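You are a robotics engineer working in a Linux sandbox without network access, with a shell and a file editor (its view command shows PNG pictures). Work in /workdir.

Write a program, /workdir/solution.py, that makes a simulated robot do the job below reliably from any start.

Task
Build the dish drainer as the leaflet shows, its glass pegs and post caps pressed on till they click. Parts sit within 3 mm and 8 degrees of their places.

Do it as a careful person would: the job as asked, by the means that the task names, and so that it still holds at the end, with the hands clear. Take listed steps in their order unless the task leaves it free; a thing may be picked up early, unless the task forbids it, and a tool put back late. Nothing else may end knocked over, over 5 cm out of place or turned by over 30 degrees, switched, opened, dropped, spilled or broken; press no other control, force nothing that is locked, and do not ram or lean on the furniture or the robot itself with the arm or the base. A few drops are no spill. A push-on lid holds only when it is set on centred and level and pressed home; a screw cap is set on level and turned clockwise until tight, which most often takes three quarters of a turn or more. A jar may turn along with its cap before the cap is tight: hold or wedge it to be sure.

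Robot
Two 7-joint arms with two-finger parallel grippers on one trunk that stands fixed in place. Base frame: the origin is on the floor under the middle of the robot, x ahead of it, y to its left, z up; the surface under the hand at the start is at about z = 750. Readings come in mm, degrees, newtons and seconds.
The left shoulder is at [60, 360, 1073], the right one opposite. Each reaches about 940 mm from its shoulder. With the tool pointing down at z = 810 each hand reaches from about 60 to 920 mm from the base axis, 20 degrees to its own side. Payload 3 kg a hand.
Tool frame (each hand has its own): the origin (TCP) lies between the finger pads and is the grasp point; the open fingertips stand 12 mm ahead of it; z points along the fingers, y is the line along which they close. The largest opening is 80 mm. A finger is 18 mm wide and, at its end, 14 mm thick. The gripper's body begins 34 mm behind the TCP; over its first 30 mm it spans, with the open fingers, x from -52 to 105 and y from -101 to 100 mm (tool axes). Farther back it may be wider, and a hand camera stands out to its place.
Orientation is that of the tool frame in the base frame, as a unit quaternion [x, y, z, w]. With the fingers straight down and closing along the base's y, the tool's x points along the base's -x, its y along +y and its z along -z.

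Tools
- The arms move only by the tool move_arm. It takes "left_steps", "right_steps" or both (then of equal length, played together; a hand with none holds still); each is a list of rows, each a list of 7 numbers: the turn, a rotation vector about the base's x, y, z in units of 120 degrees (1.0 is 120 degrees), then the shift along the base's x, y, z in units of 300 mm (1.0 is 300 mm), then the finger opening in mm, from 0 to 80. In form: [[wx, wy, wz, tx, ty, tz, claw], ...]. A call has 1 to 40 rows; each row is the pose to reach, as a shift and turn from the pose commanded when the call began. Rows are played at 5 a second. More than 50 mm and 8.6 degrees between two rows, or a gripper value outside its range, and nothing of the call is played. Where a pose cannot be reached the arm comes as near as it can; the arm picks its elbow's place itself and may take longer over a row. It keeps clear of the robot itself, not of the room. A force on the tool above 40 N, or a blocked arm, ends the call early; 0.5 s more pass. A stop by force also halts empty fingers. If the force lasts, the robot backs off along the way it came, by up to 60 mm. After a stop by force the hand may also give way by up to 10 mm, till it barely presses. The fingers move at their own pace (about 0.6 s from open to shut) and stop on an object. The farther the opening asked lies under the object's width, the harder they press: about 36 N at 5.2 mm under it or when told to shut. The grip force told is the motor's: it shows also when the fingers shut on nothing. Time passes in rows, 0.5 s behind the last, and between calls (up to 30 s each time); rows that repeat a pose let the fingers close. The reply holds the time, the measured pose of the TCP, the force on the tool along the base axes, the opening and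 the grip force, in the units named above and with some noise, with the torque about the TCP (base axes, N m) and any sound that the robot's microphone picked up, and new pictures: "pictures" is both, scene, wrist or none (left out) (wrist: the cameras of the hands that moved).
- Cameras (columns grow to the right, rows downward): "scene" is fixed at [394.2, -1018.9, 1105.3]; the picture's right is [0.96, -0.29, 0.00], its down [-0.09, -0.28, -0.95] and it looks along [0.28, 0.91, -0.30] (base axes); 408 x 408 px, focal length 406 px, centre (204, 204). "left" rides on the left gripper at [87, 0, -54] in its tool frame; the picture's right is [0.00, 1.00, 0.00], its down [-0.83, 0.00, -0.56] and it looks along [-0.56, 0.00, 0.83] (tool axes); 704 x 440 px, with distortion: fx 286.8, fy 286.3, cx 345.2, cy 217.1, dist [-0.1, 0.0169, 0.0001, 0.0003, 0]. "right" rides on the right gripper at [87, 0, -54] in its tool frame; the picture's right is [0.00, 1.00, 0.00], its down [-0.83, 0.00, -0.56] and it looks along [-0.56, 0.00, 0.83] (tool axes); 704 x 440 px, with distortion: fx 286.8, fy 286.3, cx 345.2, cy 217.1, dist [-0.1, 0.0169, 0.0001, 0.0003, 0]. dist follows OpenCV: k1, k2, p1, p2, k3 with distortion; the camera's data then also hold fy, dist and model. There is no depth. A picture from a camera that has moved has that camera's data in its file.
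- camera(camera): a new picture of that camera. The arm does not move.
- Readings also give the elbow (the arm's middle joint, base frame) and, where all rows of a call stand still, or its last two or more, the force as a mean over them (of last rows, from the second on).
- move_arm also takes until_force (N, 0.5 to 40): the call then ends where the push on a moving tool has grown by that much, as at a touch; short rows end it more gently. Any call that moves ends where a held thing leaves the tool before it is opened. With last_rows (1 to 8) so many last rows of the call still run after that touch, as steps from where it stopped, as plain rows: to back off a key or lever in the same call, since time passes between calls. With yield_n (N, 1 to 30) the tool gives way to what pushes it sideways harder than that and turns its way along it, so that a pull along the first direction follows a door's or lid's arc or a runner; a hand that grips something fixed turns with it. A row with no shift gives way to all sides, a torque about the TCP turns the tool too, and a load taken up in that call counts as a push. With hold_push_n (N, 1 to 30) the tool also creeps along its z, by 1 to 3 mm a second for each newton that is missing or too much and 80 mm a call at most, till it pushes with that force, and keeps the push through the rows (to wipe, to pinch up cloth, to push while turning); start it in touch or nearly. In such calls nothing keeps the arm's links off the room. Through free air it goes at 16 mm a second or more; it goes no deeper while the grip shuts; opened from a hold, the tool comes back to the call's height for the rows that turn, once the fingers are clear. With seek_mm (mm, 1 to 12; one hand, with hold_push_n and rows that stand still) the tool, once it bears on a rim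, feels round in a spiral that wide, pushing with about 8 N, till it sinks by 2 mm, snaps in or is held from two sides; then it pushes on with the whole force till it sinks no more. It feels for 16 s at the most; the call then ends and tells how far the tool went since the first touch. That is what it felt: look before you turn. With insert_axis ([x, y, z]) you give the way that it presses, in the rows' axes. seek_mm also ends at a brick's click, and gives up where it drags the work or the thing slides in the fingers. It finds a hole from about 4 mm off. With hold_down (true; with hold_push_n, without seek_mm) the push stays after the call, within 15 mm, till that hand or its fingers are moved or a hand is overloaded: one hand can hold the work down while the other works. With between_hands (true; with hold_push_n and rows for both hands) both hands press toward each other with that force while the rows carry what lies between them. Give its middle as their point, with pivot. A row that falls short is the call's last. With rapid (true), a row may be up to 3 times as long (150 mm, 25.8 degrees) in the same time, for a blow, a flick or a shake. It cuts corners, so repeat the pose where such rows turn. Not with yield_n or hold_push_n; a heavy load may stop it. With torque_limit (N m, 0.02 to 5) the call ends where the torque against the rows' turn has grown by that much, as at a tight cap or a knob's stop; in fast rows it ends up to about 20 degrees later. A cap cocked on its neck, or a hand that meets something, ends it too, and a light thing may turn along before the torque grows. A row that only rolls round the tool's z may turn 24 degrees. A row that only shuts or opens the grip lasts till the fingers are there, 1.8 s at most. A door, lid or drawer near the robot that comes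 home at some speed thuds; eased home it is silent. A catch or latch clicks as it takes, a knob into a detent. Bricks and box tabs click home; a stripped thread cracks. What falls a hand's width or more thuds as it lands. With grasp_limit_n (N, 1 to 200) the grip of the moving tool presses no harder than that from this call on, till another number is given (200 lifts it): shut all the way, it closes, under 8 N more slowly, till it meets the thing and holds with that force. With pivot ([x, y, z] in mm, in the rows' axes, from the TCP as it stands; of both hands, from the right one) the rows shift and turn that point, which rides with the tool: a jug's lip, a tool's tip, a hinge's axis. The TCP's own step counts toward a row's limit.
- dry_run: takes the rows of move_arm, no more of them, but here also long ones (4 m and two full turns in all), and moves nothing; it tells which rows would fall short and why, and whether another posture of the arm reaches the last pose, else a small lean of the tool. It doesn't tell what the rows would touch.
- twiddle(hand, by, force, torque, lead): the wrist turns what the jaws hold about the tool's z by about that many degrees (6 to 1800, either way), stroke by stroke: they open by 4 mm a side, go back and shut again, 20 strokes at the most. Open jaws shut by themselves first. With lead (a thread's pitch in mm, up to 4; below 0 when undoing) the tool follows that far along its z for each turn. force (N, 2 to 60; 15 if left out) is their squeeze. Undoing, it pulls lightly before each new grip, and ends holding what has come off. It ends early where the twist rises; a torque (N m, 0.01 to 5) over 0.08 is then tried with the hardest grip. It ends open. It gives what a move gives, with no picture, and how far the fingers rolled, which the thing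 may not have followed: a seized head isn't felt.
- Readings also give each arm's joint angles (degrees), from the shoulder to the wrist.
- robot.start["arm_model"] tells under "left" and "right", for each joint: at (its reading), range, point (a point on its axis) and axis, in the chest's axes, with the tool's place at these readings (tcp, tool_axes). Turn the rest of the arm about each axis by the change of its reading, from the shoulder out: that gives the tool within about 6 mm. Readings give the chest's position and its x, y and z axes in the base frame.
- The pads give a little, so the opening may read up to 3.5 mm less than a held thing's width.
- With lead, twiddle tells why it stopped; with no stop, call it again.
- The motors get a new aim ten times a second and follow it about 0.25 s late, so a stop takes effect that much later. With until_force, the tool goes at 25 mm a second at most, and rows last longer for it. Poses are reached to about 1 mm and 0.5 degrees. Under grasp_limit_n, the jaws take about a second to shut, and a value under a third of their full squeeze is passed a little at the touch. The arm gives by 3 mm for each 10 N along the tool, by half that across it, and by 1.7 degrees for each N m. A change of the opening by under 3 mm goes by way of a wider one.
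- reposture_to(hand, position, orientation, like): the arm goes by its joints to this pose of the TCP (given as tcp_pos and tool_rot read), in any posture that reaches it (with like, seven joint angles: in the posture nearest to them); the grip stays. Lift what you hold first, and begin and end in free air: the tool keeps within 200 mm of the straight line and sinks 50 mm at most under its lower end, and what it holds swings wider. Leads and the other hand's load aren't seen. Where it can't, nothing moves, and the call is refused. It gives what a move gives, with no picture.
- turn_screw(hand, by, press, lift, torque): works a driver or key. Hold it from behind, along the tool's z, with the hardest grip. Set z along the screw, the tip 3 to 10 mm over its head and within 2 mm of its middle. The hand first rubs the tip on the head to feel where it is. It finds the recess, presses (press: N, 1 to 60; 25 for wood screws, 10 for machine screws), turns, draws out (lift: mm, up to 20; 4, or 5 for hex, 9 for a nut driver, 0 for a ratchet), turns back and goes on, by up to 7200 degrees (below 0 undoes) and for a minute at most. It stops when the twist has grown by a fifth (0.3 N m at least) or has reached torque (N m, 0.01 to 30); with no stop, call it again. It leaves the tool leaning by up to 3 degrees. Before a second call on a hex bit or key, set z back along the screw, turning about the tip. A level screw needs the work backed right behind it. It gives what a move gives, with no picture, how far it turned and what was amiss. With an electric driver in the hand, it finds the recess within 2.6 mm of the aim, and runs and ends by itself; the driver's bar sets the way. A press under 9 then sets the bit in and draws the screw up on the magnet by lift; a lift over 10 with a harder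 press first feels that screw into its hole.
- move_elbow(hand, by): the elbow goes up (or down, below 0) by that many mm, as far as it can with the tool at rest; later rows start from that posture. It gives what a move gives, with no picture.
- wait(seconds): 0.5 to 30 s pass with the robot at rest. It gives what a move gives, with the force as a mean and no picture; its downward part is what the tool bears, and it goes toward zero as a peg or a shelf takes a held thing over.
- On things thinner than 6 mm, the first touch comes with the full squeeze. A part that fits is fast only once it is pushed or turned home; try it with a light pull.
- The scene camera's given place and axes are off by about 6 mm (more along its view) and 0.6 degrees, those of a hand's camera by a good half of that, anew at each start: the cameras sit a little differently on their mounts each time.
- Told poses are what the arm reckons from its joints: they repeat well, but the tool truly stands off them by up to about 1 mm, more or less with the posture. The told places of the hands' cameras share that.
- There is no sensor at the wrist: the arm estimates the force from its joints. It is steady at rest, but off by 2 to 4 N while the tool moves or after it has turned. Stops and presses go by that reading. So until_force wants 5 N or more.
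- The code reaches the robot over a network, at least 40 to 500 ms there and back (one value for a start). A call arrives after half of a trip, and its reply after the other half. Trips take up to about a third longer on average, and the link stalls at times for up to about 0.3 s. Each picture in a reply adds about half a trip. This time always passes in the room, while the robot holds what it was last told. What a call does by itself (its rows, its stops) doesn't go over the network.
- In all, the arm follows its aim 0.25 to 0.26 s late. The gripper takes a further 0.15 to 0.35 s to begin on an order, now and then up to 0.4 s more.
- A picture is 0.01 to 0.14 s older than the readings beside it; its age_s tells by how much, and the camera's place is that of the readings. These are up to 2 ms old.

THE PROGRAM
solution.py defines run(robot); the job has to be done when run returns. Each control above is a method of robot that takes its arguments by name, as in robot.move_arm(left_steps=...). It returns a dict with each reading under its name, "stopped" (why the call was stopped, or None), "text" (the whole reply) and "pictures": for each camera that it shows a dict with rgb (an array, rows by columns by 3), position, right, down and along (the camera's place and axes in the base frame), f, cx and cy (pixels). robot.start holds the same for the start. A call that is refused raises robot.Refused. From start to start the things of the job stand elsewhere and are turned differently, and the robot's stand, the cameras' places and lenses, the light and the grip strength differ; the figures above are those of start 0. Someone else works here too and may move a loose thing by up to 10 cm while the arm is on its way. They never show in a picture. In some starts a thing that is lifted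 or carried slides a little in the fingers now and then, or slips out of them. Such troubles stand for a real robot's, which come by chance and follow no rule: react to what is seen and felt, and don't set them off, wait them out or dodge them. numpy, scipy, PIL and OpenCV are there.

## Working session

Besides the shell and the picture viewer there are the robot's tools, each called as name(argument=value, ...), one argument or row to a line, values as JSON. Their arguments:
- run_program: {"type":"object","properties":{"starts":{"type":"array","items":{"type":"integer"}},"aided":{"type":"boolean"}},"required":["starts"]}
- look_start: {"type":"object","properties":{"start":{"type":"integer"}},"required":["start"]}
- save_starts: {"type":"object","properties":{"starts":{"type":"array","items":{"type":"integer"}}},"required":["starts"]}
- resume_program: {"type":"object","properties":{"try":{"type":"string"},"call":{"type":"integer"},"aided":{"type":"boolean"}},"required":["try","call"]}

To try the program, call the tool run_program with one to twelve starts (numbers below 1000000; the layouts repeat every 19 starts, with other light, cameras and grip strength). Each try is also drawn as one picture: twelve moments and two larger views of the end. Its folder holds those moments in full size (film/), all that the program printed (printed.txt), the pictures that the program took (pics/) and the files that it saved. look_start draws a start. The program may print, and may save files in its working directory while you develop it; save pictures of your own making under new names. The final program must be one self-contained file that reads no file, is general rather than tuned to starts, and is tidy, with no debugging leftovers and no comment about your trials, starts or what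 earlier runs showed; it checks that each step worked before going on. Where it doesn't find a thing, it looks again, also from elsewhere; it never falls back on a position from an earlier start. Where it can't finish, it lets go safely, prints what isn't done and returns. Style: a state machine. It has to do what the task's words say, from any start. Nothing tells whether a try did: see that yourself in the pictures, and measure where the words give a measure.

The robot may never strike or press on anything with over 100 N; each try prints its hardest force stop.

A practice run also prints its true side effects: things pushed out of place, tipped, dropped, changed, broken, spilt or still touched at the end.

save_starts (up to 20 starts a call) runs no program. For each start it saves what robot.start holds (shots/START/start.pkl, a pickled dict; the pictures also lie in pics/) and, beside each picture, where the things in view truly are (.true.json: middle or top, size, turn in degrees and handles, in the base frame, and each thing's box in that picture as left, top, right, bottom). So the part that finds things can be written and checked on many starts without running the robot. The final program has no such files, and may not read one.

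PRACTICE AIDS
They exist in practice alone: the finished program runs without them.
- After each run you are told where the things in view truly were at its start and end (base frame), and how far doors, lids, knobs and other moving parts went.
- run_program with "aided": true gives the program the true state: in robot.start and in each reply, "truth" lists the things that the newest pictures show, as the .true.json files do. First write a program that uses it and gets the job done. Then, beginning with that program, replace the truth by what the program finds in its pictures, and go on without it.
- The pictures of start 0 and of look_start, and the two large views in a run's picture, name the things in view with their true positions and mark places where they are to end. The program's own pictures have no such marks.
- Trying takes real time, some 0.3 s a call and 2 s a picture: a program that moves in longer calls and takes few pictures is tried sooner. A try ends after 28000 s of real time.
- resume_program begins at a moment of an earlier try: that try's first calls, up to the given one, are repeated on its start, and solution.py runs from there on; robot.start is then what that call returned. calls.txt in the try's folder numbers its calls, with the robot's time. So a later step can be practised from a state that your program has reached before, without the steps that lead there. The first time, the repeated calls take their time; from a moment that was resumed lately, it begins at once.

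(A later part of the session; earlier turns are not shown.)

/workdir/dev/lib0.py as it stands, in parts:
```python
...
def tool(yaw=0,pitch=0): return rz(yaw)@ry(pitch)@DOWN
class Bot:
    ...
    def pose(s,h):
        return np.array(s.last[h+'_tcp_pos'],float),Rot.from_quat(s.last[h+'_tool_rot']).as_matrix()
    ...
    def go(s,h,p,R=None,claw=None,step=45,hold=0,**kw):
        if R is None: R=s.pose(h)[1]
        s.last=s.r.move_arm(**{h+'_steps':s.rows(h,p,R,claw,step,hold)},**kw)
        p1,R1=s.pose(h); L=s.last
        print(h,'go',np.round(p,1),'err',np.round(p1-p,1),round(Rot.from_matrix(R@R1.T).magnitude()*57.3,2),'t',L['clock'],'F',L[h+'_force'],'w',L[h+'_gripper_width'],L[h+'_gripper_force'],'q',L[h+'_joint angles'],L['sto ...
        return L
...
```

View /workdir/view/a.png

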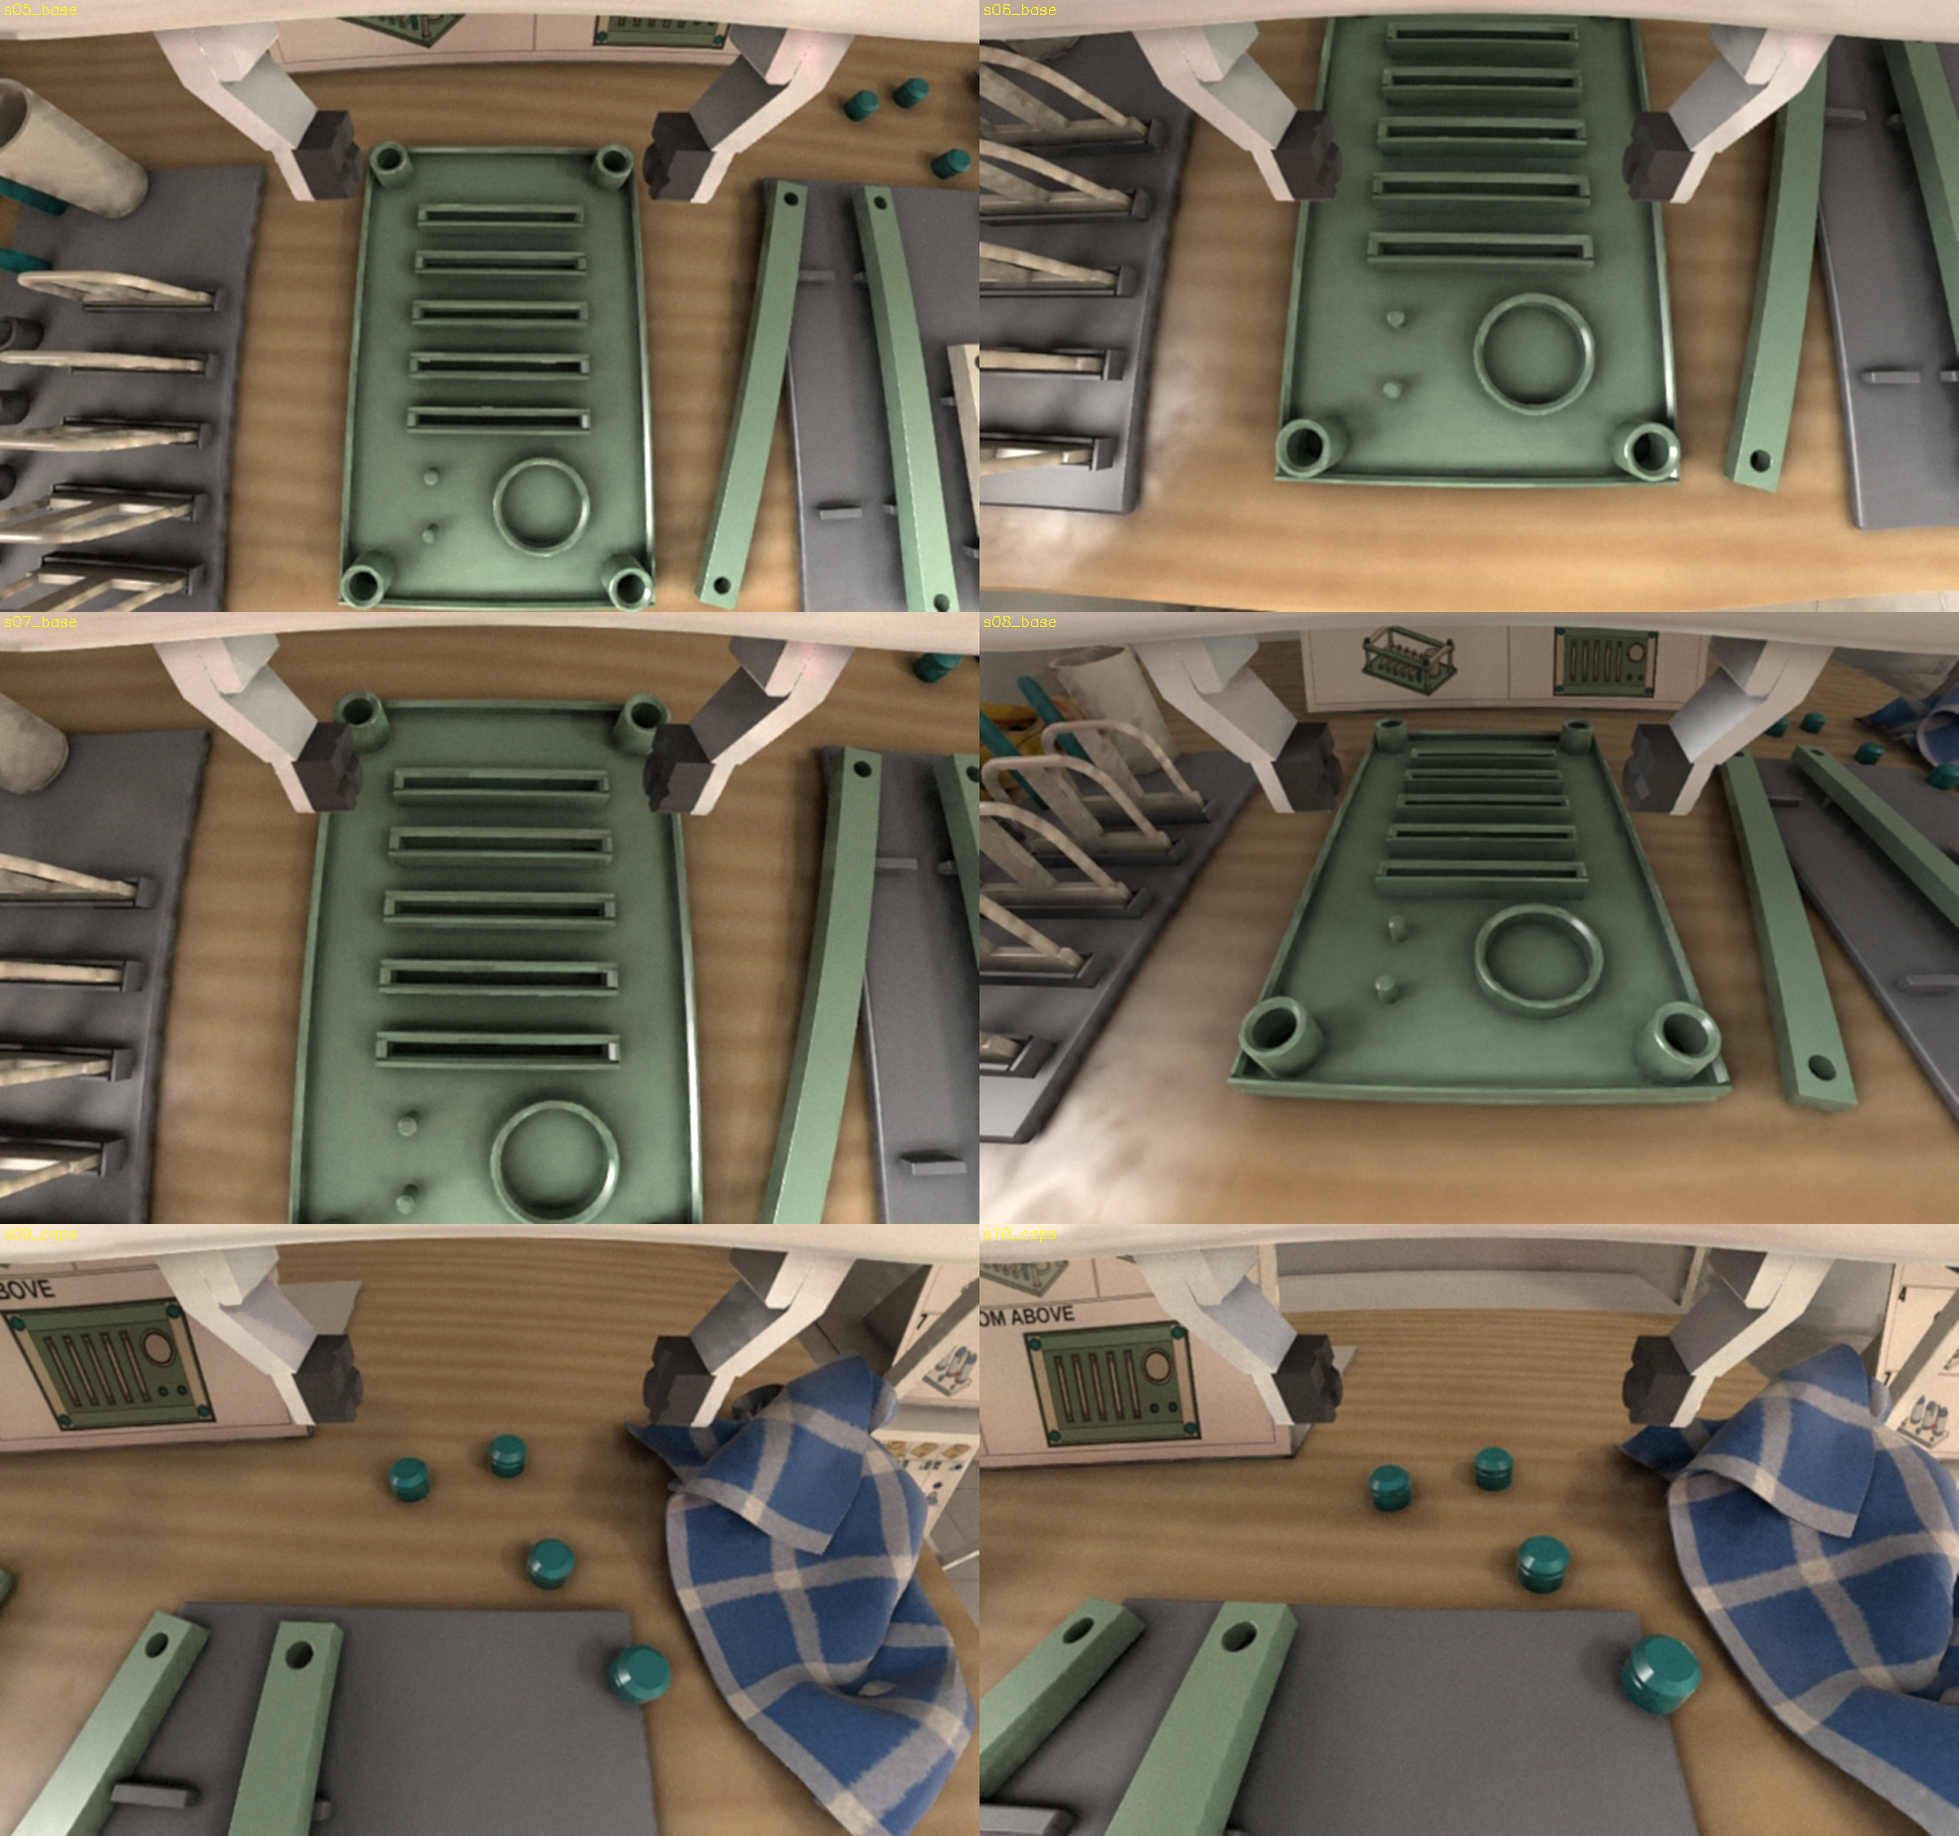

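View /workdir/view/b.png

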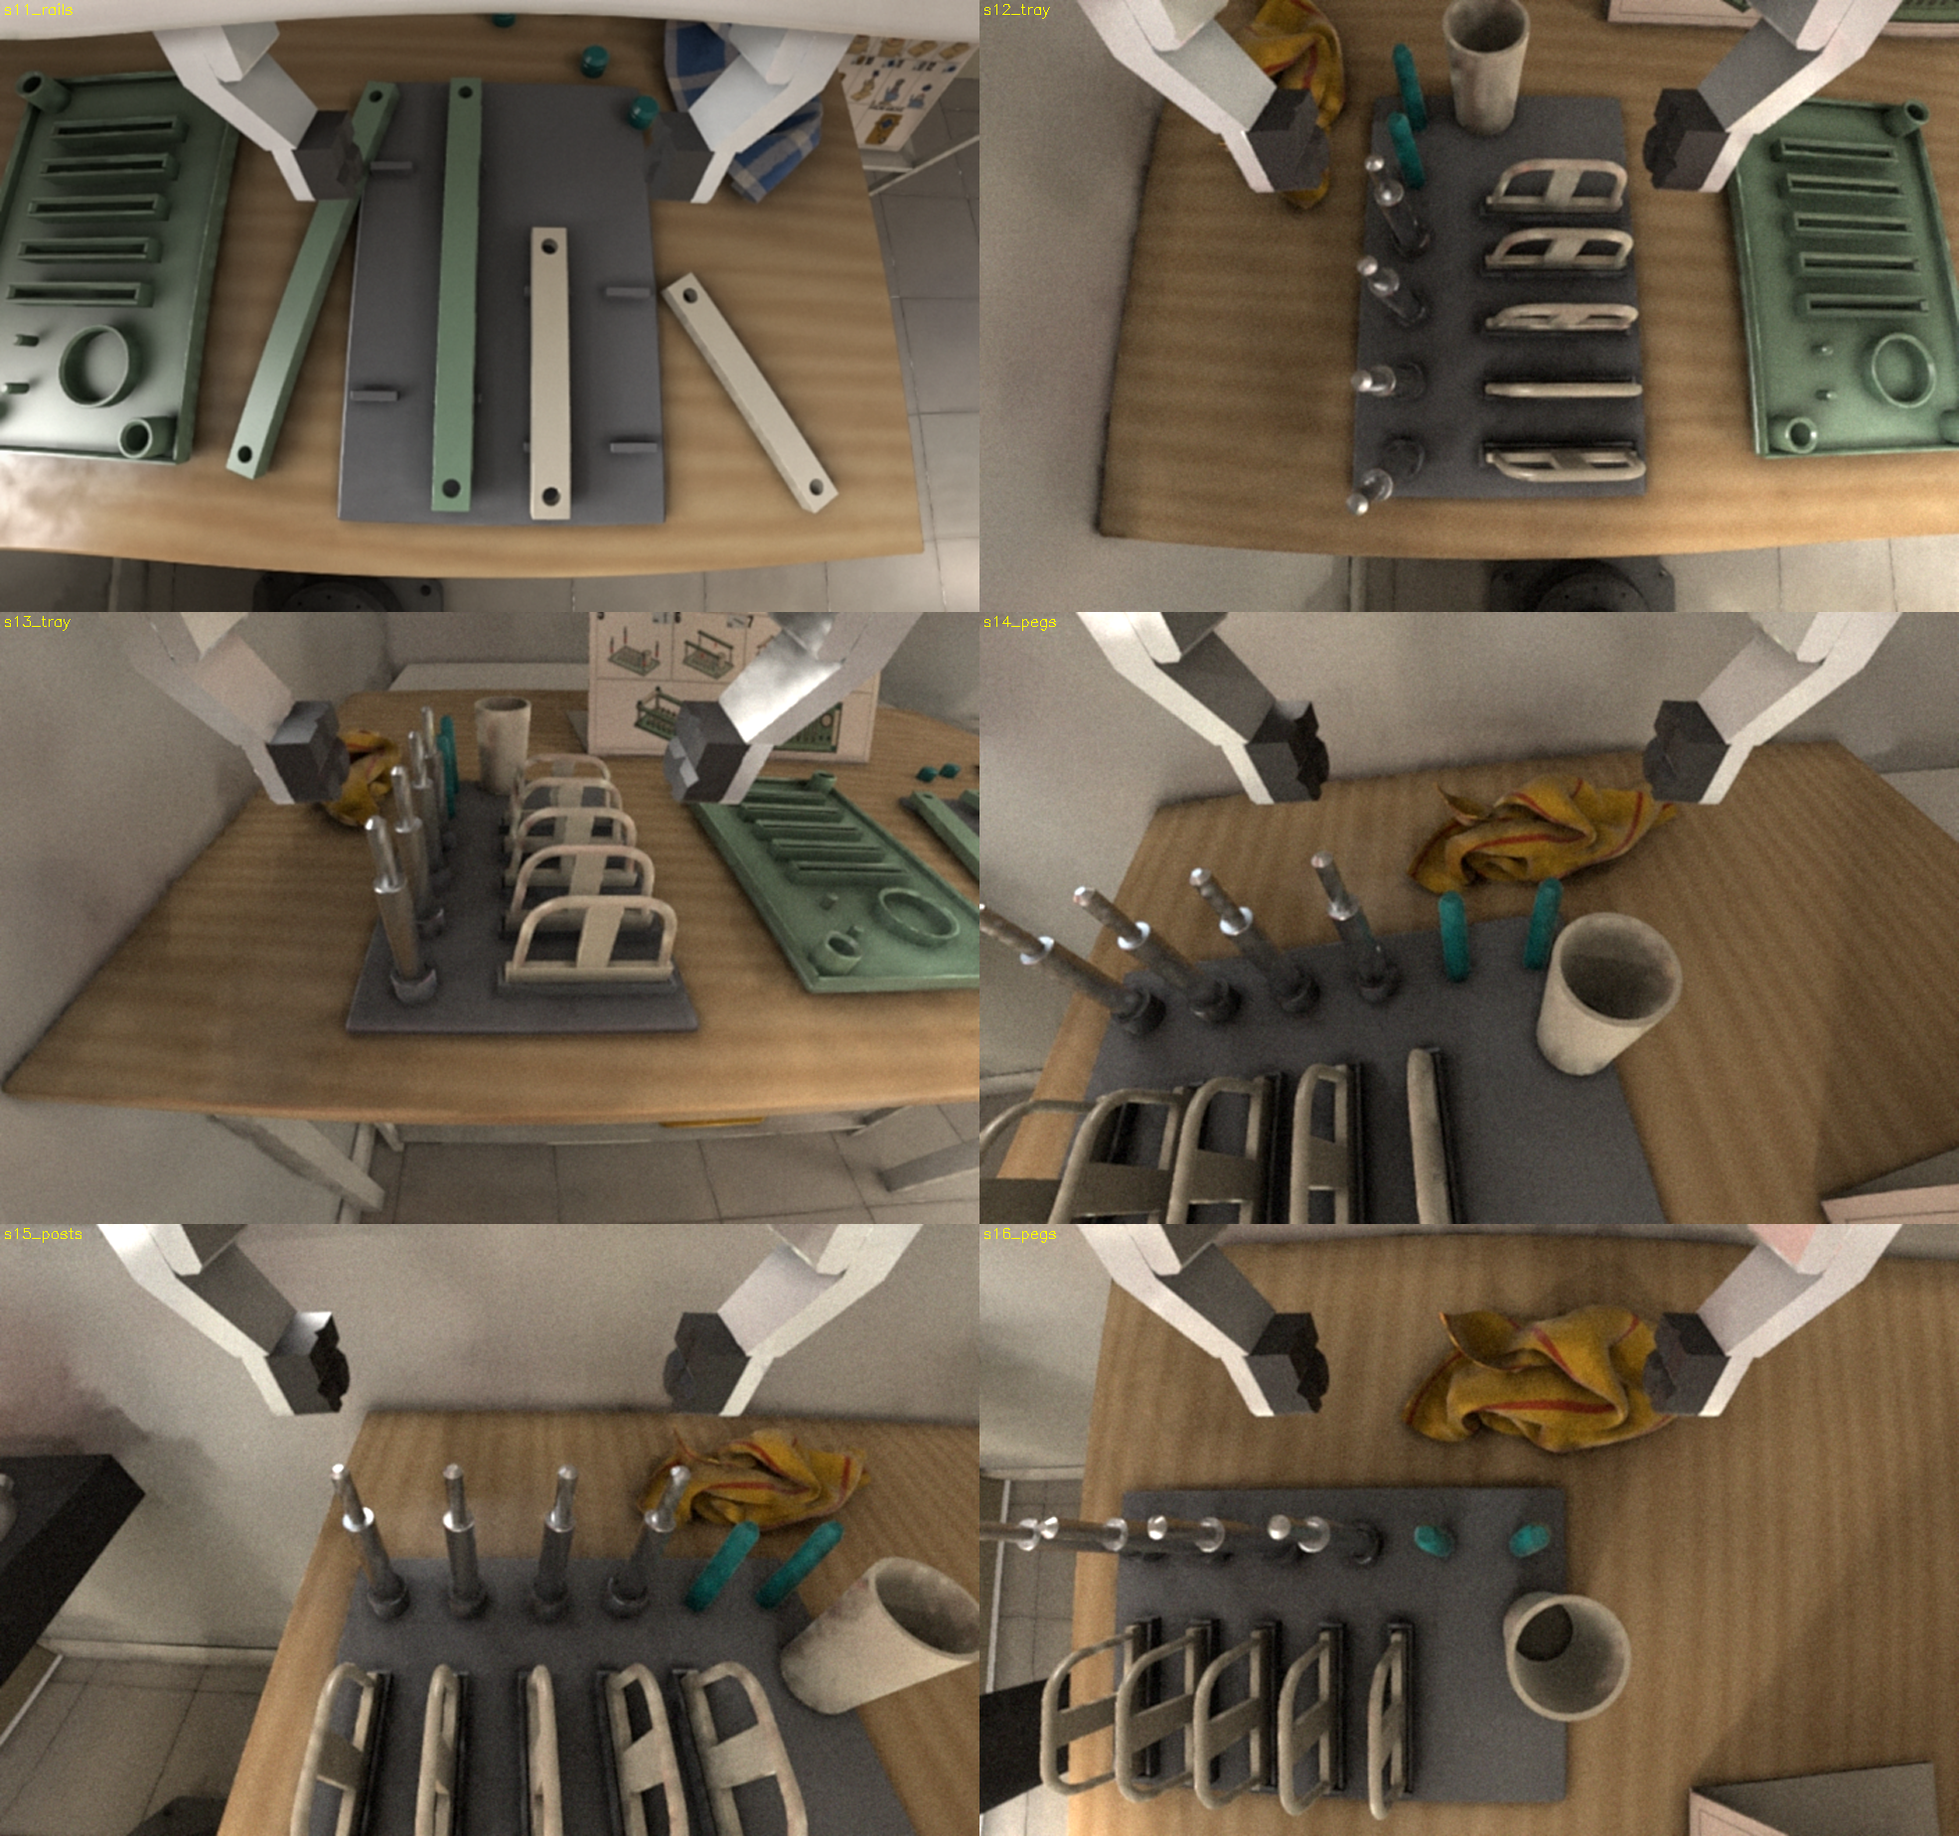

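```bash
cd /workdir; python3 - <<'E'
import pickle,numpy as np
np.set_printoptions(precision=4,suppress=True,linewidth=200)
for s in range(0,19,2):
    d=pickle.load(open(f'shots/{s}/start.pkl','rb'))
    for h in ['left','right']:
        p=d['pictures'][h]; R=np.array(d['arm_model'][h]['tool_axes'])
        from scipy.spatial.transform import Rotation as Rot
        Rq=Rot.from_quat(d[h+'_tool_rot']).as_matrix()
        print(s,h,Rq.T@(p['position']-np.array(d[h+'_tcp_pos'])),Rq.T@p['along'],Rq.T@p['right'],p['f'],p['fy'],p['cx'],p['cy'],p['dist'])
print(p['position'],p['right'])
sh=pickle.load(open('runs/003_start0/shots.pkl','rb'))
for s in sh[::2]:
    p=s['pic'];t,R=s['pose'];print(s['hand'],R.T@(p['position']-t),R.T@p['along'],R.T@p['right'],p['age_s'])
E
cat > dev/ortho.py <<'E'
import pickle,numpy as np,cv2
def proj(p,X):
    R=np.array([p['right'],p['down'],p['along']]);c=(X-p['position'])@R.T
    x,y=c[...,0]/c[...,2],c[...,1]/c[...,2];r=x*x+y*y;k1,k2,p1,p2,k3=p['dist'];g=1+k1*r+k2*r*r
    return np.stack([p['f']*(x*g+2*p1*x*y+p2*(r+2*x*x))+p['cx'],p['fy']*(y*g+p1*(r+2*y*y)+2*p2*x*y)+p['cy']],-1)
if __name__=='__main__':
    sh=pickle.load(open('runs/003_start0/shots.pkl','rb'))
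    out=[]
    for i,z in [(5,782),(5,772)]:
        u,v=np.meshgrid(np.arange(-160,160,.25),np.arange(105,-105,-.25));a=np.radians(179)
        X=np.stack([669+u*np.cos(a)-v*np.sin(a),-49+u*np.sin(a)+v*np.cos(a),u*0+z],-1)
        q=proj(sh[i]['pic'],X).astype(np.float32)
        im=cv2.remap(sh[i]['pic']['rgb'][...,::-1].copy(),q[...,0],q[...,1],cv2.INTER_CUBIC)
        im=np.clip(im*2.,0,255).astype(np.uint8)
        for x in range(-150,160,10):
            for y in range(-100,105,10): cv2.circle(im,((x+160)*4,(105-y)*4),2 if x%50==0 and y%50==0 else 1,(0,0,255),-1)
        out.append(im)
    cv2.imwrite('view/a.png',out[1])
E
python3 dev/ortho.py
```

```text
0 left [ 86.4  -0.7 -53.3] [-0.5622  0.0006  0.827 ] [-0.001   1.     -0.0014] 286.8 286.3 345.2 217.1 [-0.1     0.0169  0.0001  0.0003  0.    ]
0 right [ 87.4078  -0.2922 -53.826 ] [-0.5627  0.0003  0.8267] [-0.0022  1.     -0.002 ] 286.8 286.3 345.2 217.1 [-0.1     0.0169  0.0001  0.0003  0.    ]
2 left [ 87.1  -0.1 -53.4] [-0.5623 -0.0008  0.8269] [-0.0013  1.      0.0001] 286.8 286.3 345.2 217.1 [-0.1     0.0169  0.0001  0.0003  0.    ]
2 right [ 86.3   1.3 -53.9] [-0.5622 -0.0007  0.8271] [-0.0014  1.     -0.0001] 286.8 286.3 345.2 217.1 [-0.1     0.0169  0.0001  0.0003  0.    ]
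4 left [ 86.8      0.5068 -53.3991] [-0.5618 -0.0003  0.8273] [-0.0007  1.     -0.0001] 286.8 286.3 345.2 217.1 [-0.1     0.0169  0.0001  0.0003  0.    ]
4 right [ 86.    0.  -53.7] [-0.5626  0.0007  0.8268] [ 0.0002  1.     -0.0007] 286.8 286.3 345.2 217.1 [-0.1     0.0169  0.0001  0.0003  0.    ]
6 left [ 86.   -0.6 -53.7] [-0.5618  0.0012  0.8273] [ 0.0001  1.     -0.0013] 286.8 286.3 345.2 217.1 [-0.1     0.0169  0.0001  0.0003  0.    ]
6 right [ 87.301   -0.4254 -53.7   ] [-0.5615 -0.      0.8274] [-0.0018  1.     -0.0012] 286.8 286.3 345.2 217.1 [-0.1     0.0169  0.0001  0.0003  0.    ]
8 left [ 87.1  -0.1 -53.7] [-0.5612 -0.0003  0.8276] [0.0017 1.     0.0015] 286.8 286.3 345.2 217.1 [-0.1     0.0169  0.0001  0.0003  0.    ]
8 right [ 86.3986   0.7728 -53.5   ] [-0.5614 -0.001   0.8275] [0.0001 1.     0.0014] 286.8 286.3 345.2 217.1 [-0.1     0.0169  0.0001  0.0003  0.    ]
10 left [ 86.    0.  -53.1] [-0.5622  0.0004  0.827 ] [ 0.      1.     -0.0005] 286.8 286.3 345.2 217.1 [-0.1     0.0169  0.0001  0.0003  0.    ]
10 right [ 87.   -1.2 -53.9] [-0.5616  0.001   0.8274] [ 0.0008  1.     -0.0006] 286.8 286.3 345.2 217.1 [-0.1     0.0169  0.0001  0.0003  0.    ]
12 left [ 87.4992   0.475  -53.4   ] [-0.5623 -0.      0.8269] [-0.  1.  0.] 286.8 286.3 345.2 217.1 [-0.1     0.0169  0.0001  0.0003  0.    ]
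12 right [ 85.592    0.7    -54.0713] [-0.5619  0.0016  0.8272] [ 0.0018  1.     -0.0007] 286.8 286.3 345.2 217.1 [-0.1     0.0169  0.0001  0.0003  0.    ]
14 left [ 86.0993  -0.3658 -53.2007] [-0.5629  0.0005  0.8266] [0.0014 1.     0.0004] 286.8 286.3 345.2 217.1 [-0.1     0.0169  0.0001  0.0003  0.    ]
14 right [ 87.299   -0.5746 -53.8   ] [-0.5621  0.0013  0.8271] [ 0.002   1.     -0.0002] 286.8 286.3 345.2 217.1 [-0.1     0.0169  0.0001  0.0003  0.    ]
16 left [ 86.4   0.2 -53.6] [-0.5635  0.0002  0.826 ] [ 0.      1.     -0.0002] 286.8 286.3 345.2 217.1 [-0.1     0.0169  0.0001  0.0003  0.    ]
16 right [ 86.9  -0.8 -53.7] [-0.5635  0.      0.8262] [0.0005 1.     0.0003] 286.8 286.3 345.2 217.1 [-0.1     0.0169  0.0001  0.0003  0.    ]
18 left [ 85.9  -0.3 -53.4] [-0.5628 -0.0001  0.8265] [-0.0014  1.     -0.0008] 286.8 286.3 345.2 217.1 [-0.1     0.0169  0.0001  0.0003  0.    ]
18 right [ 87.6  -0.7 -53.8] [-0.5628  0.0009  0.8266] [-0.0011  1.     -0.0018] 286.8 286.3 345.2 217.1 [-0.1     0.0169  0.0001  0.0003  0.    ]
[ 442.   -93.3 1124.5] [0.0011 1.     0.0018]
right [ 86.7372  -0.38   -53.7858] [-0.5612  0.0017  0.8277] [-0.001   1.     -0.0027] 0.032
right [ 87.7226  -0.1417 -53.214 ] [-0.5614 -0.0012  0.8277] [-0.0008  1.      0.0009] 0.051
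right [ 87.7857  -0.419  -53.2619] [-0.5625 -0.0008  0.8268] [-0.0023  1.     -0.0006] 0.02
right [ 87.4546  -0.5899 -53.4492] [-0.5624  0.0016  0.827 ] [ 0.0008  1.     -0.0015] 0.046
right [ 87.1071  -0.2448 -53.7202] [-0.5622 -0.0004  0.827 ] [-0.0021  1.     -0.0008] 0.033
right [ 87.4632  -0.3801 -54.0295] [-0.562   0.0012  0.8271] [-0.0012  1.     -0.0024] 0.028
left [ 86.5044  -0.6414 -53.8572] [-0.5637  0.0014  0.826 ] [ 0.0007  1.     -0.0012] 0.053
left [ 87.2575  -0.474  -53.619 ] [-0.563   0.0003  0.8265] [-0.0008  1.     -0.0008] 0.048
left [ 87.084   -0.4033 -52.4963] [-0.5639  0.0003  0.8259] [-0.0008  1.     -0.0009] 0.054
```

View /workdir/view/a.png

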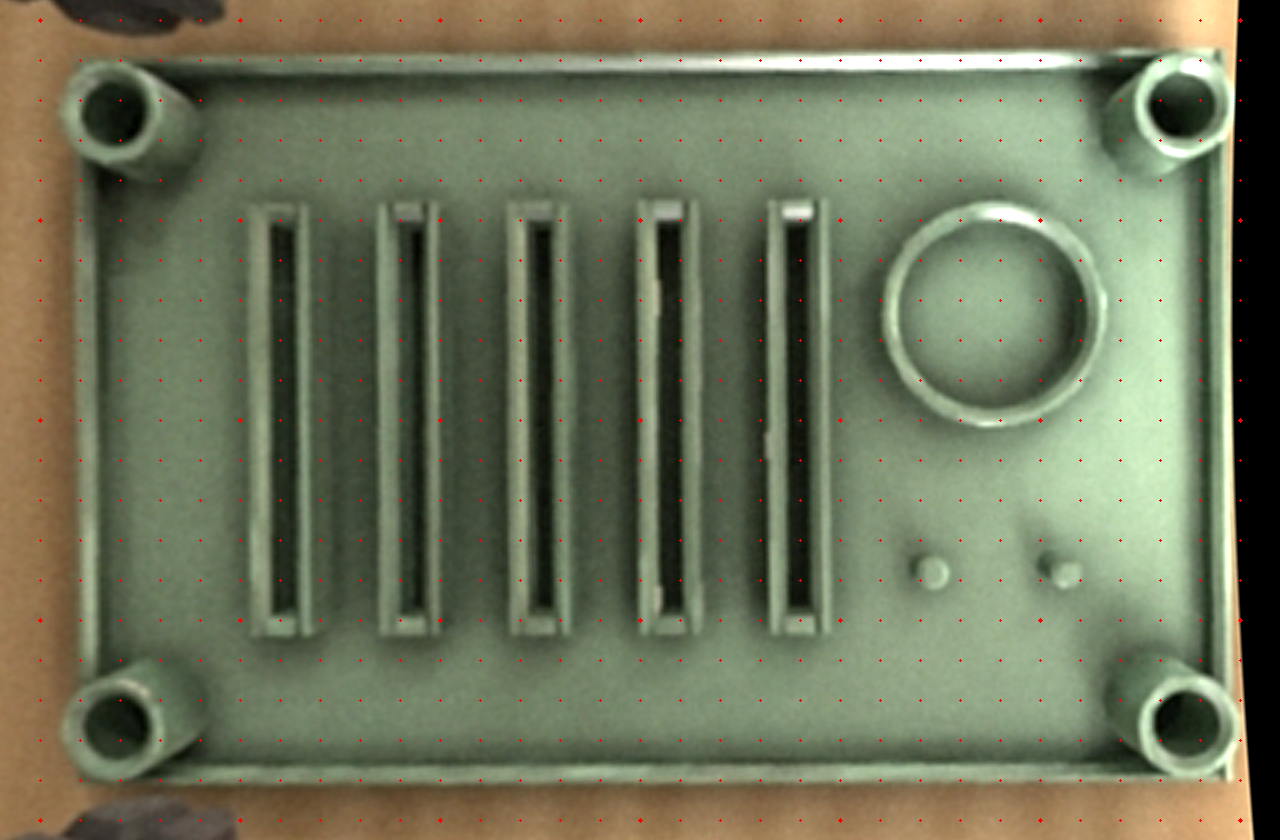

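View /workdir/runs/003_start0/film.png

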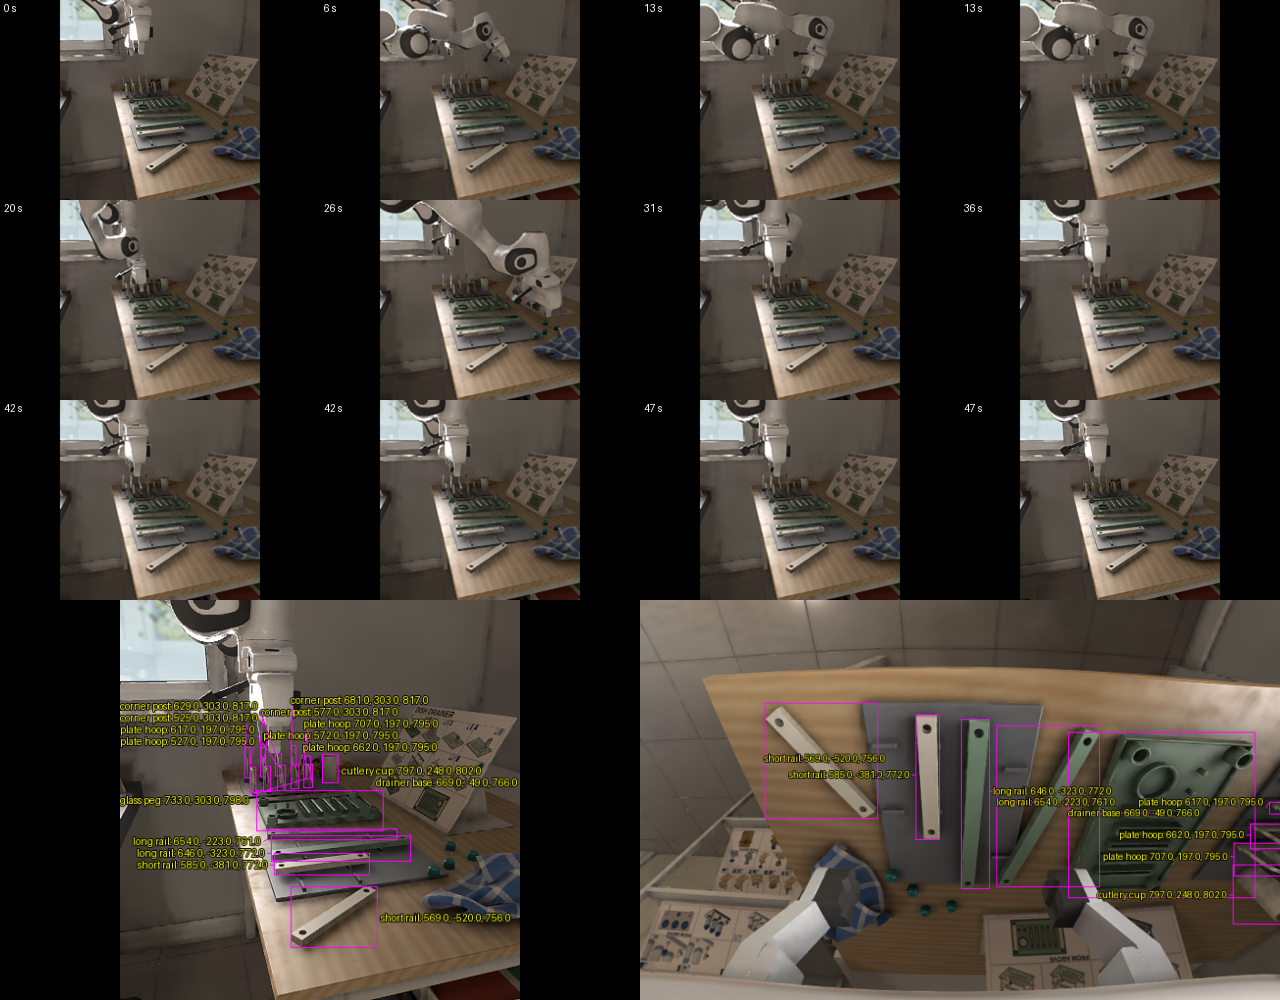

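```bash
cd /workdir; cat dev/lib0.py - > solution.py <<'E'
def view(b,h,cam,yaw,elev,tag):
    R=tool(yaw,elev-56)
    o=b.go(h,np.array(cam)-R@np.array([87,0,-54.]),R,hold=2,pictures='wrist')
    b.shots.append(dict(tag=tag,hand=h,pic=o['pictures'][h],truth=o.get('truth'),pose=b.pose(h),q=o[h+'_joint angles']))
def aim(b,h,target,dist,yaw,elev,tag):
    R=tool(yaw,elev-56)
    view(b,h,np.array(target)-R@np.array([-.56,0,.828])*dist,yaw,elev,tag)
def run(robot):
    t0=time.time()
    b=Bot(robot)
    T={}
    for t in robot.start['truth']: T.setdefault(t['name'],[]).append(t)
    p,_=b.pose('left'); b.go('left',[p[0],300,p[2]])
    b.go('left',[400,300,1050])
    for x,y in [(470,-380),(660,-380),(660,-120),(470,-120)]: view(b,'right',[x,y,1070],0,78,'survey')
    c=np.array(T['drainer base'][0]['centre'])
    b.go('left',[300,380,1050])
    for yaw,el,d in [(0,80,280),(60,56,290),(-70,60,280),(-150,70,270)]: aim(b,'right',c,d,yaw,el,'base')
    b.go('right',[300,-380,1050],tool())
    for x,y in [(470,120),(660,120),(660,330),(470,330)]: view(b,'left',[x,y,1070],0,78,'survey')
    for yaw,el,d in [(0,80,280),(60,56,290),(-70,60,280),(-150,70,270)]: aim(b,'left',c,d,yaw,el,'base')
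    b.go('left',[500,250,1020],tool())
    c=np.mean([t['centre'] for t in T['plate hoop']],0)
    aim(b,'left',c+[0,30,0],260,85,60,'tray')
    aim(b,'left',c+[110,60,0],260,45,60,'tray')
    b.go('left',[500,250,1020],tool())
    for w in (50,25,0):
        b.claw['left']=w; b.go('left',[500,250,1020],tool(),hold=5); view(b,'left',[500,100,1070],0,56,'claw%d'%w)
    pickle.dump(dict(shots=b.shots,truth=robot.start['truth']),open('shots.pkl','wb'))
    print('x'*2500,time.time()-t0)
E
sed -i "s/print('x'\*2500,time.time()-t0)/pass/; s/        print(h,'go'/        if L['stopped']: print(h,'go'/" solution.py
```

```text
(no output)
```

run_program(
  starts=[1,11,12],
  aided=true,
)

```text
start 1: the program ran to its end; ended at 78 s after 30 calls; force stops 0; side effects: none; picture: runs/004_start1/film.png
truly, at the start (base frame, mm): drainer base middle [633.0, 56.0, 766.0], turned -165.0 degrees; plate hoop middle [477.0, 297.0, 795.0], turned 0.0 degrees; plate hoop middle [522.0, 297.0, 795.0], turned 0.0 degrees; plate hoop middle [567.0, 297.0, 795.0], turned 0.0 degrees; plate hoop middle [612.0, 297.0, 795.0], turned 0.0 degrees; plate hoop middle [657.0, 297.0, 795.0], turned 0.0 degrees; cutlery cup middle [798.0, 345.0, 794.0], turned -76.0 degrees; corner post middle [475.0, 403.0, 817.0], turned 90.0 degrees; corner post middle [527.0, 403.0, 817.0], turned 90.0 degrees; corner post middle [579.0, 403.0, 817.0], turned 90.0 degrees; corner post middle [631.0, 403.0, 817.0], turned 90.0 degrees; long rail middle [424.0, -161.0, 756.0], turned 91.0 degrees; short rail middle [540.0, -275.0, 772.0], turned -91.0 degrees; long rail middle [601.0, -218.0, 772.0], turned -1.0 degrees; short rail middle [488.0, -377.0, 756.0], turned 80.0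 degrees; glass peg middle [683.0, 403.0, 798.0], turned 90.0 degrees
truly, at the end (base frame, mm): drainer base middle [633.0, 56.0, 766.0], turned -165.0 degrees; plate hoop middle [477.0, 297.0, 795.0], turned 0.0 degrees; plate hoop middle [522.0, 297.0, 795.0], turned 0.0 degrees; plate hoop middle [567.0, 297.0, 795.0], turned 0.0 degrees; plate hoop middle [612.0, 297.0, 795.0], turned 0.0 degrees; plate hoop middle [657.0, 297.0, 795.0], turned 0.0 degrees; cutlery cup middle [798.0, 345.0, 794.0], turned -76.0 degrees; corner post middle [475.0, 403.0, 817.0], turned 90.0 degrees; corner post middle [527.0, 403.0, 817.0], turned 90.0 degrees; corner post middle [579.0, 403.0, 817.0], turned 90.0 degrees; corner post middle [631.0, 403.0, 817.0], turned 90.0 degrees; long rail middle [424.0, -161.0, 756.0], turned 91.0 degrees; short rail middle [540.0, -275.0, 772.0], turned -91.0 degrees; long rail middle [601.0, -218.0, 772.0], turned -1.0 degrees; short rail middle [488.0, -377.0, 756.0], turned 80.0 degrees; glass peg middle [683.0, 403.0, 798.0], turned 90.0 degrees

start 11: the program ran to its end; ended at 74 s after 30 calls; force stops 0; side effects: none; picture: runs/004_start11/film.png
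truly, at the start (base frame, mm): drainer base middle [683.0, 147.0, 766.0], turned -89.0 degrees; plate hoop middle [535.0, 388.0, 795.0], turned 1.0 degrees; plate hoop middle [580.0, 388.0, 795.0], turned 1.0 degrees; plate hoop middle [625.0, 389.0, 795.0], turned 1.0 degrees; plate hoop middle [670.0, 390.0, 795.0], turned 1.0 degrees; plate hoop middle [715.0, 390.0, 795.0], turned 1.0 degrees; cutlery cup middle [868.0, 360.0, 794.0], turned 19.0 degrees; corner post middle [532.0, 494.0, 817.0], turned 91.0 degrees; corner post middle [584.0, 495.0, 817.0], turned 91.0 degrees; corner post middle [635.0, 495.0, 817.0], turned 91.0 degrees; corner post middle [687.0, 496.0, 817.0], turned 91.0 degrees; long rail middle [655.0, -61.0, 772.0], turned 0.0 degrees; short rail middle [559.0, -313.0, 756.0], turned -76.0 degrees; long rail middle [655.0, -113.0, 772.0], turned 0.0 degrees; short rail middle [561.0, -178.0, 772.0], turned 111.0 degrees; glass peg middle [739.0, 496.0, 798.0], turned 91.0 degrees
truly, at the end (base frame, mm): drainer base middle [683.0, 147.0, 766.0], turned -89.0 degrees; plate hoop middle [535.0, 388.0, 795.0], turned 1.0 degrees; plate hoop middle [580.0, 388.0, 795.0], turned 1.0 degrees; plate hoop middle [625.0, 389.0, 795.0], turned 1.0 degrees; plate hoop middle [670.0, 390.0, 795.0], turned 1.0 degrees; plate hoop middle [715.0, 390.0, 795.0], turned 1.0 degrees; cutlery cup middle [868.0, 360.0, 794.0], turned 19.0 degrees; corner post middle [532.0, 494.0, 817.0], turned 91.0 degrees; corner post middle [584.0, 495.0, 817.0], turned 91.0 degrees; corner post middle [635.0, 495.0, 817.0], turned 91.0 degrees; corner post middle [687.0, 496.0, 817.0], turned 91.0 degrees; long rail middle [655.0, -61.0, 772.0], turned 0.0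 degrees; short rail middle [559.0, -313.0, 756.0], turned -76.0 degrees; long rail middle [655.0, -113.0, 772.0], turned 0.0 degrees; short rail middle [561.0, -178.0, 772.0], turned 111.0 degrees; glass peg middle [739.0, 496.0, 798.0], turned 91.0 degrees

start 12: the program ran to its end; ended at 79 s after 30 calls; force stops 0; side effects: none; picture: runs/004_start12/film.png
truly, at the start (base frame, mm): drainer base middle [630.0, 147.0, 766.0], turned -90.0 degrees; plate hoop middle [487.0, 413.0, 795.0], turned -6.0 degrees; plate hoop middle [532.0, 408.0, 795.0], turned -6.0 degrees; plate hoop middle [577.0, 403.0, 795.0], turned -6.0 degrees; plate hoop middle [621.0, 398.0, 795.0], turned -6.0 degrees; plate hoop middle [666.0, 393.0, 795.0], turned -6.0 degrees; cutlery cup middle [600.0, 630.0, 776.0], turned -18.0 degrees; corner post middle [497.0, 519.0, 817.0], turned 84.0 degrees; corner post middle [548.0, 513.0, 817.0], turned 84.0 degrees; corner post middle [600.0, 507.0, 817.0], turned 84.0 degrees; corner post middle [652.0, 502.0, 817.0], turned 84.0 degrees; long rail middle [605.0, -61.0, 772.0], turned 0.0 degrees; short rail middle [479.0, -245.0, 764.0], turned 28.0 degrees; long rail middle [628.0, -113.0, 772.0], turned -4.0 degrees; short rail middle [599.0, -308.0, 761.0], turned -159.0 degrees; glass peg middle [704.0, 496.0, 798.0], turned 84.0 degrees
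truly, at the end (base frame, mm): drainer base middle [630.0, 147.0, 766.0], turned -90.0 degrees; plate hoop middle [487.0, 413.0, 795.0], turned -6.0 degrees; plate hoop middle [532.0, 408.0, 795.0], turned -6.0 degrees; plate hoop middle [577.0, 403.0, 795.0], turned -6.0 degrees; plate hoop middle [621.0, 398.0, 795.0], turned -6.0 degrees; plate hoop middle [666.0, 393.0, 795.0], turned -6.0 degrees; cutlery cup middle [600.0, 630.0, 776.0], turned -18.0 degrees; corner post middle [497.0, 519.0, 817.0], turned 84.0 degrees; corner post middle [548.0, 513.0, 817.0], turned 84.0 degrees; corner post middle [600.0, 507.0, 817.0], turned 84.0 degrees; corner post middle [652.0, 502.0, 817.0], turned 84.0 degrees; long rail middle [605.0, -61.0, 772.0], turned 0.0 degrees; short rail middle [479.0, -245.0, 764.0], turned 28.0 degrees; long rail middle [628.0, -113.0, 772.0], turned -4.0 degrees; short rail middle [599.0, -308.0, 761.0], turned -159.0 degrees; glass peg middle [704.0, 496.0, 798.0], turned 84.0 degrees
```

```bash
cd /workdir; cat > dev/show.py <<'E'
import pickle,glob,cv2,numpy as np
def load(s,pat='00[45678]'):
    return pickle.load(open(sorted(glob.glob(f'/workdir/runs/{pat}_start{s}/shots.pkl'))[-1],'rb'))
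def bright(im):
    return np.clip(im*min(3,235/np.percentile(im,99.7)),0,255).astype(np.uint8)
def mont(ims,cols,name='a',scale=1):
    ims=[cv2.resize(i,None,fx=scale,fy=scale,interpolation=cv2.INTER_CUBIC if scale>1 else cv2.INTER_AREA) for i in ims]
    H=max(i.shape[0] for i in ims);W=max(i.shape[1] for i in ims)
    R=(len(ims)+cols-1)//cols
    M=np.zeros((R*H,cols*W,3),np.uint8)
    for k,i in enumerate(ims): M[k//cols*H:k//cols*H+i.shape[0],k%cols*W:k%cols*W+i.shape[1]]=i if i.ndim==3 else i[...,None]
    cv2.imwrite('/workdir/view/'+name+'.png',M[...,::-1])
E
cd dev; python3 - <<'E'
from show import *
np.set_printoptions(precision=4,suppress=True,linewidth=200)
a=load(11)['shots'];b=load(12)['shots'];c=load(1)['shots']
for s in c:
    p=s['pic'];t,R=s['pose'];print(s['hand'],s['tag'],(R.T@(p['position']-t)).round(2),R.T@p['along'],R.T@p['right'],s['q'])
f=lambda s:bright(s['pic']['rgb'][::-1,::-1])
mont([f(a[10]),f(a[17]),f(b[11]),f(b[16]),f(c[19]),f(c[20])],2)
E
```

```text
right survey [ 86.03   0.44 -54.22] [-0.563   0.0012  0.8264] [-0.0004  1.     -0.0017] [0.8, 5.3, -3.0, 122.2, -0.5, 74.4, -2.0]
right survey [ 85.98   0.4  -54.35] [-0.563   0.0028  0.8264] [ 0.001   1.     -0.0027] [0.1, 40.1, -2.5, 69.2, 0.8, 92.5, -2.2]
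right survey [ 86.03   0.87 -54.15] [-0.5637  0.0008  0.8259] [-0.0011  1.     -0.0016] [16.2, 53.0, 3.6, 47.3, 4.0, 100.9, 19.1]
right survey [ 85.68   0.29 -54.24] [-0.5625  0.0024  0.8268] [ 0.001   1.     -0.0021] [18.0, 13.4, 6.3, 111.5, 7.8, 75.4, 21.1]
right base [ 85.58   0.33 -54.55] [-0.5611  0.0019  0.8277] [ 0.0008  1.     -0.0018] [27.9, 56.9, 8.8, 45.8, 5.5, 97.6, 34.0]
right base [ 85.69  -0.73 -53.86] [-0.5645  0.0007  0.8254] [-0.0022  1.     -0.0022] [19.3, 23.8, 15.3, 104.7, -7.6, 52.8, -22.1]
right base [ 86.99   0.78 -53.54] [-0.5604  0.0013  0.8282] [ 0.0007  0.9999 -0.001 ] [42.0, 37.9, -3.2, 81.9, 6.6, 59.1, 106.2]
right base [ 87.14   0.89 -53.88] [-0.5617 -0.0017  0.8273] [-0.0009  1.      0.0014] [89.0, 76.2, -85.7, 86.1, 83.6, 80.3, 118.7]
left survey [ 87.26   0.26 -53.21] [-0.5637  0.0027  0.826 ] [ 0.0008  1.     -0.0028] [11.7, 13.7, 13.1, 111.5, 6.4, 75.5, 22.3]
left survey [ 86.9    0.45 -52.99] [-0.5627  0.0019  0.8267] [ 0.0002  1.     -0.002 ] [13.4, 53.1, 9.4, 47.4, 0.0, 100.5, 20.3]
left survey [ 86.77   0.54 -53.43] [-0.5622  0.0024  0.8269] [-0.0001  1.     -0.0028] [-0.9, 40.0, 4.9, 69.8, -2.0, 92.1, 3.7]
left survey [ 87.26   0.64 -53.21] [-0.5627  0.0013  0.8267] [-0.0005  1.     -0.002 ] [-2.3, 5.7, 5.6, 121.6, 0.7, 75.0, 3.1]
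left base [ 86.93   0.32 -53.41] [-0.5632  0.0019  0.8264] [ 0.001   1.     -0.0018] [15.1, 40.2, 13.4, 75.3, 2.1, 86.4, 26.6]
left base [ 86.55   0.44 -53.66] [-0.5635  0.0012  0.8261] [-0.      1.     -0.0015] [32.0, 24.7, 3.0, 102.6, -1.6, 52.6, 95.6]
left base [ 87.18  -0.25 -53.36] [-0.5612  0.0003  0.8276] [-0.0013  1.     -0.0014] [8.4, 20.2, 17.8, 110.8, -11.6, 53.2, -37.2]
left base [ 86.51  -0.53 -53.83] [-0.5609 -0.0018  0.8279] [-0.0009  1.      0.0016] [5.9, 26.4, 25.0, 105.7, -32.1, 47.1, -100.8]
left tray [ 86.     0.45 -53.59] [-0.5651 -0.0005  0.825 ] [0.0002 0.9999 0.0008] [-5.8, 2.3, 13.9, 133.8, 5.3, 44.1, 89.3]
left tray [ 86.28   0.63 -53.57] [-0.5636  0.0007  0.8261] [-0.     1.    -0.001] [-13.1, 15.5, 16.7, 115.7, -1.8, 52.1, 49.4]
left claw50 [ 87.19   0.45 -53.97] [-0.5622  0.0021  0.827 ] [ 0.0005  1.     -0.0022] [-1.2, 11.3, 29.0, 114.0, -7.0, 56.3, 31.1]
left claw25 [ 87.41   0.41 -53.55] [-0.5633  0.0032  0.8262] [ 0.0008  1.     -0.0033] [-1.1, 11.3, 28.5, 114.0, -6.2, 56.2, 30.9]
left claw0 [ 87.08   0.67 -53.62] [-0.5621  0.0012  0.8271] [-0.0012  1.     -0.0023] [-0.7, 11.0, 28.2, 114.5, -6.5, 55.7, 30.8]
```

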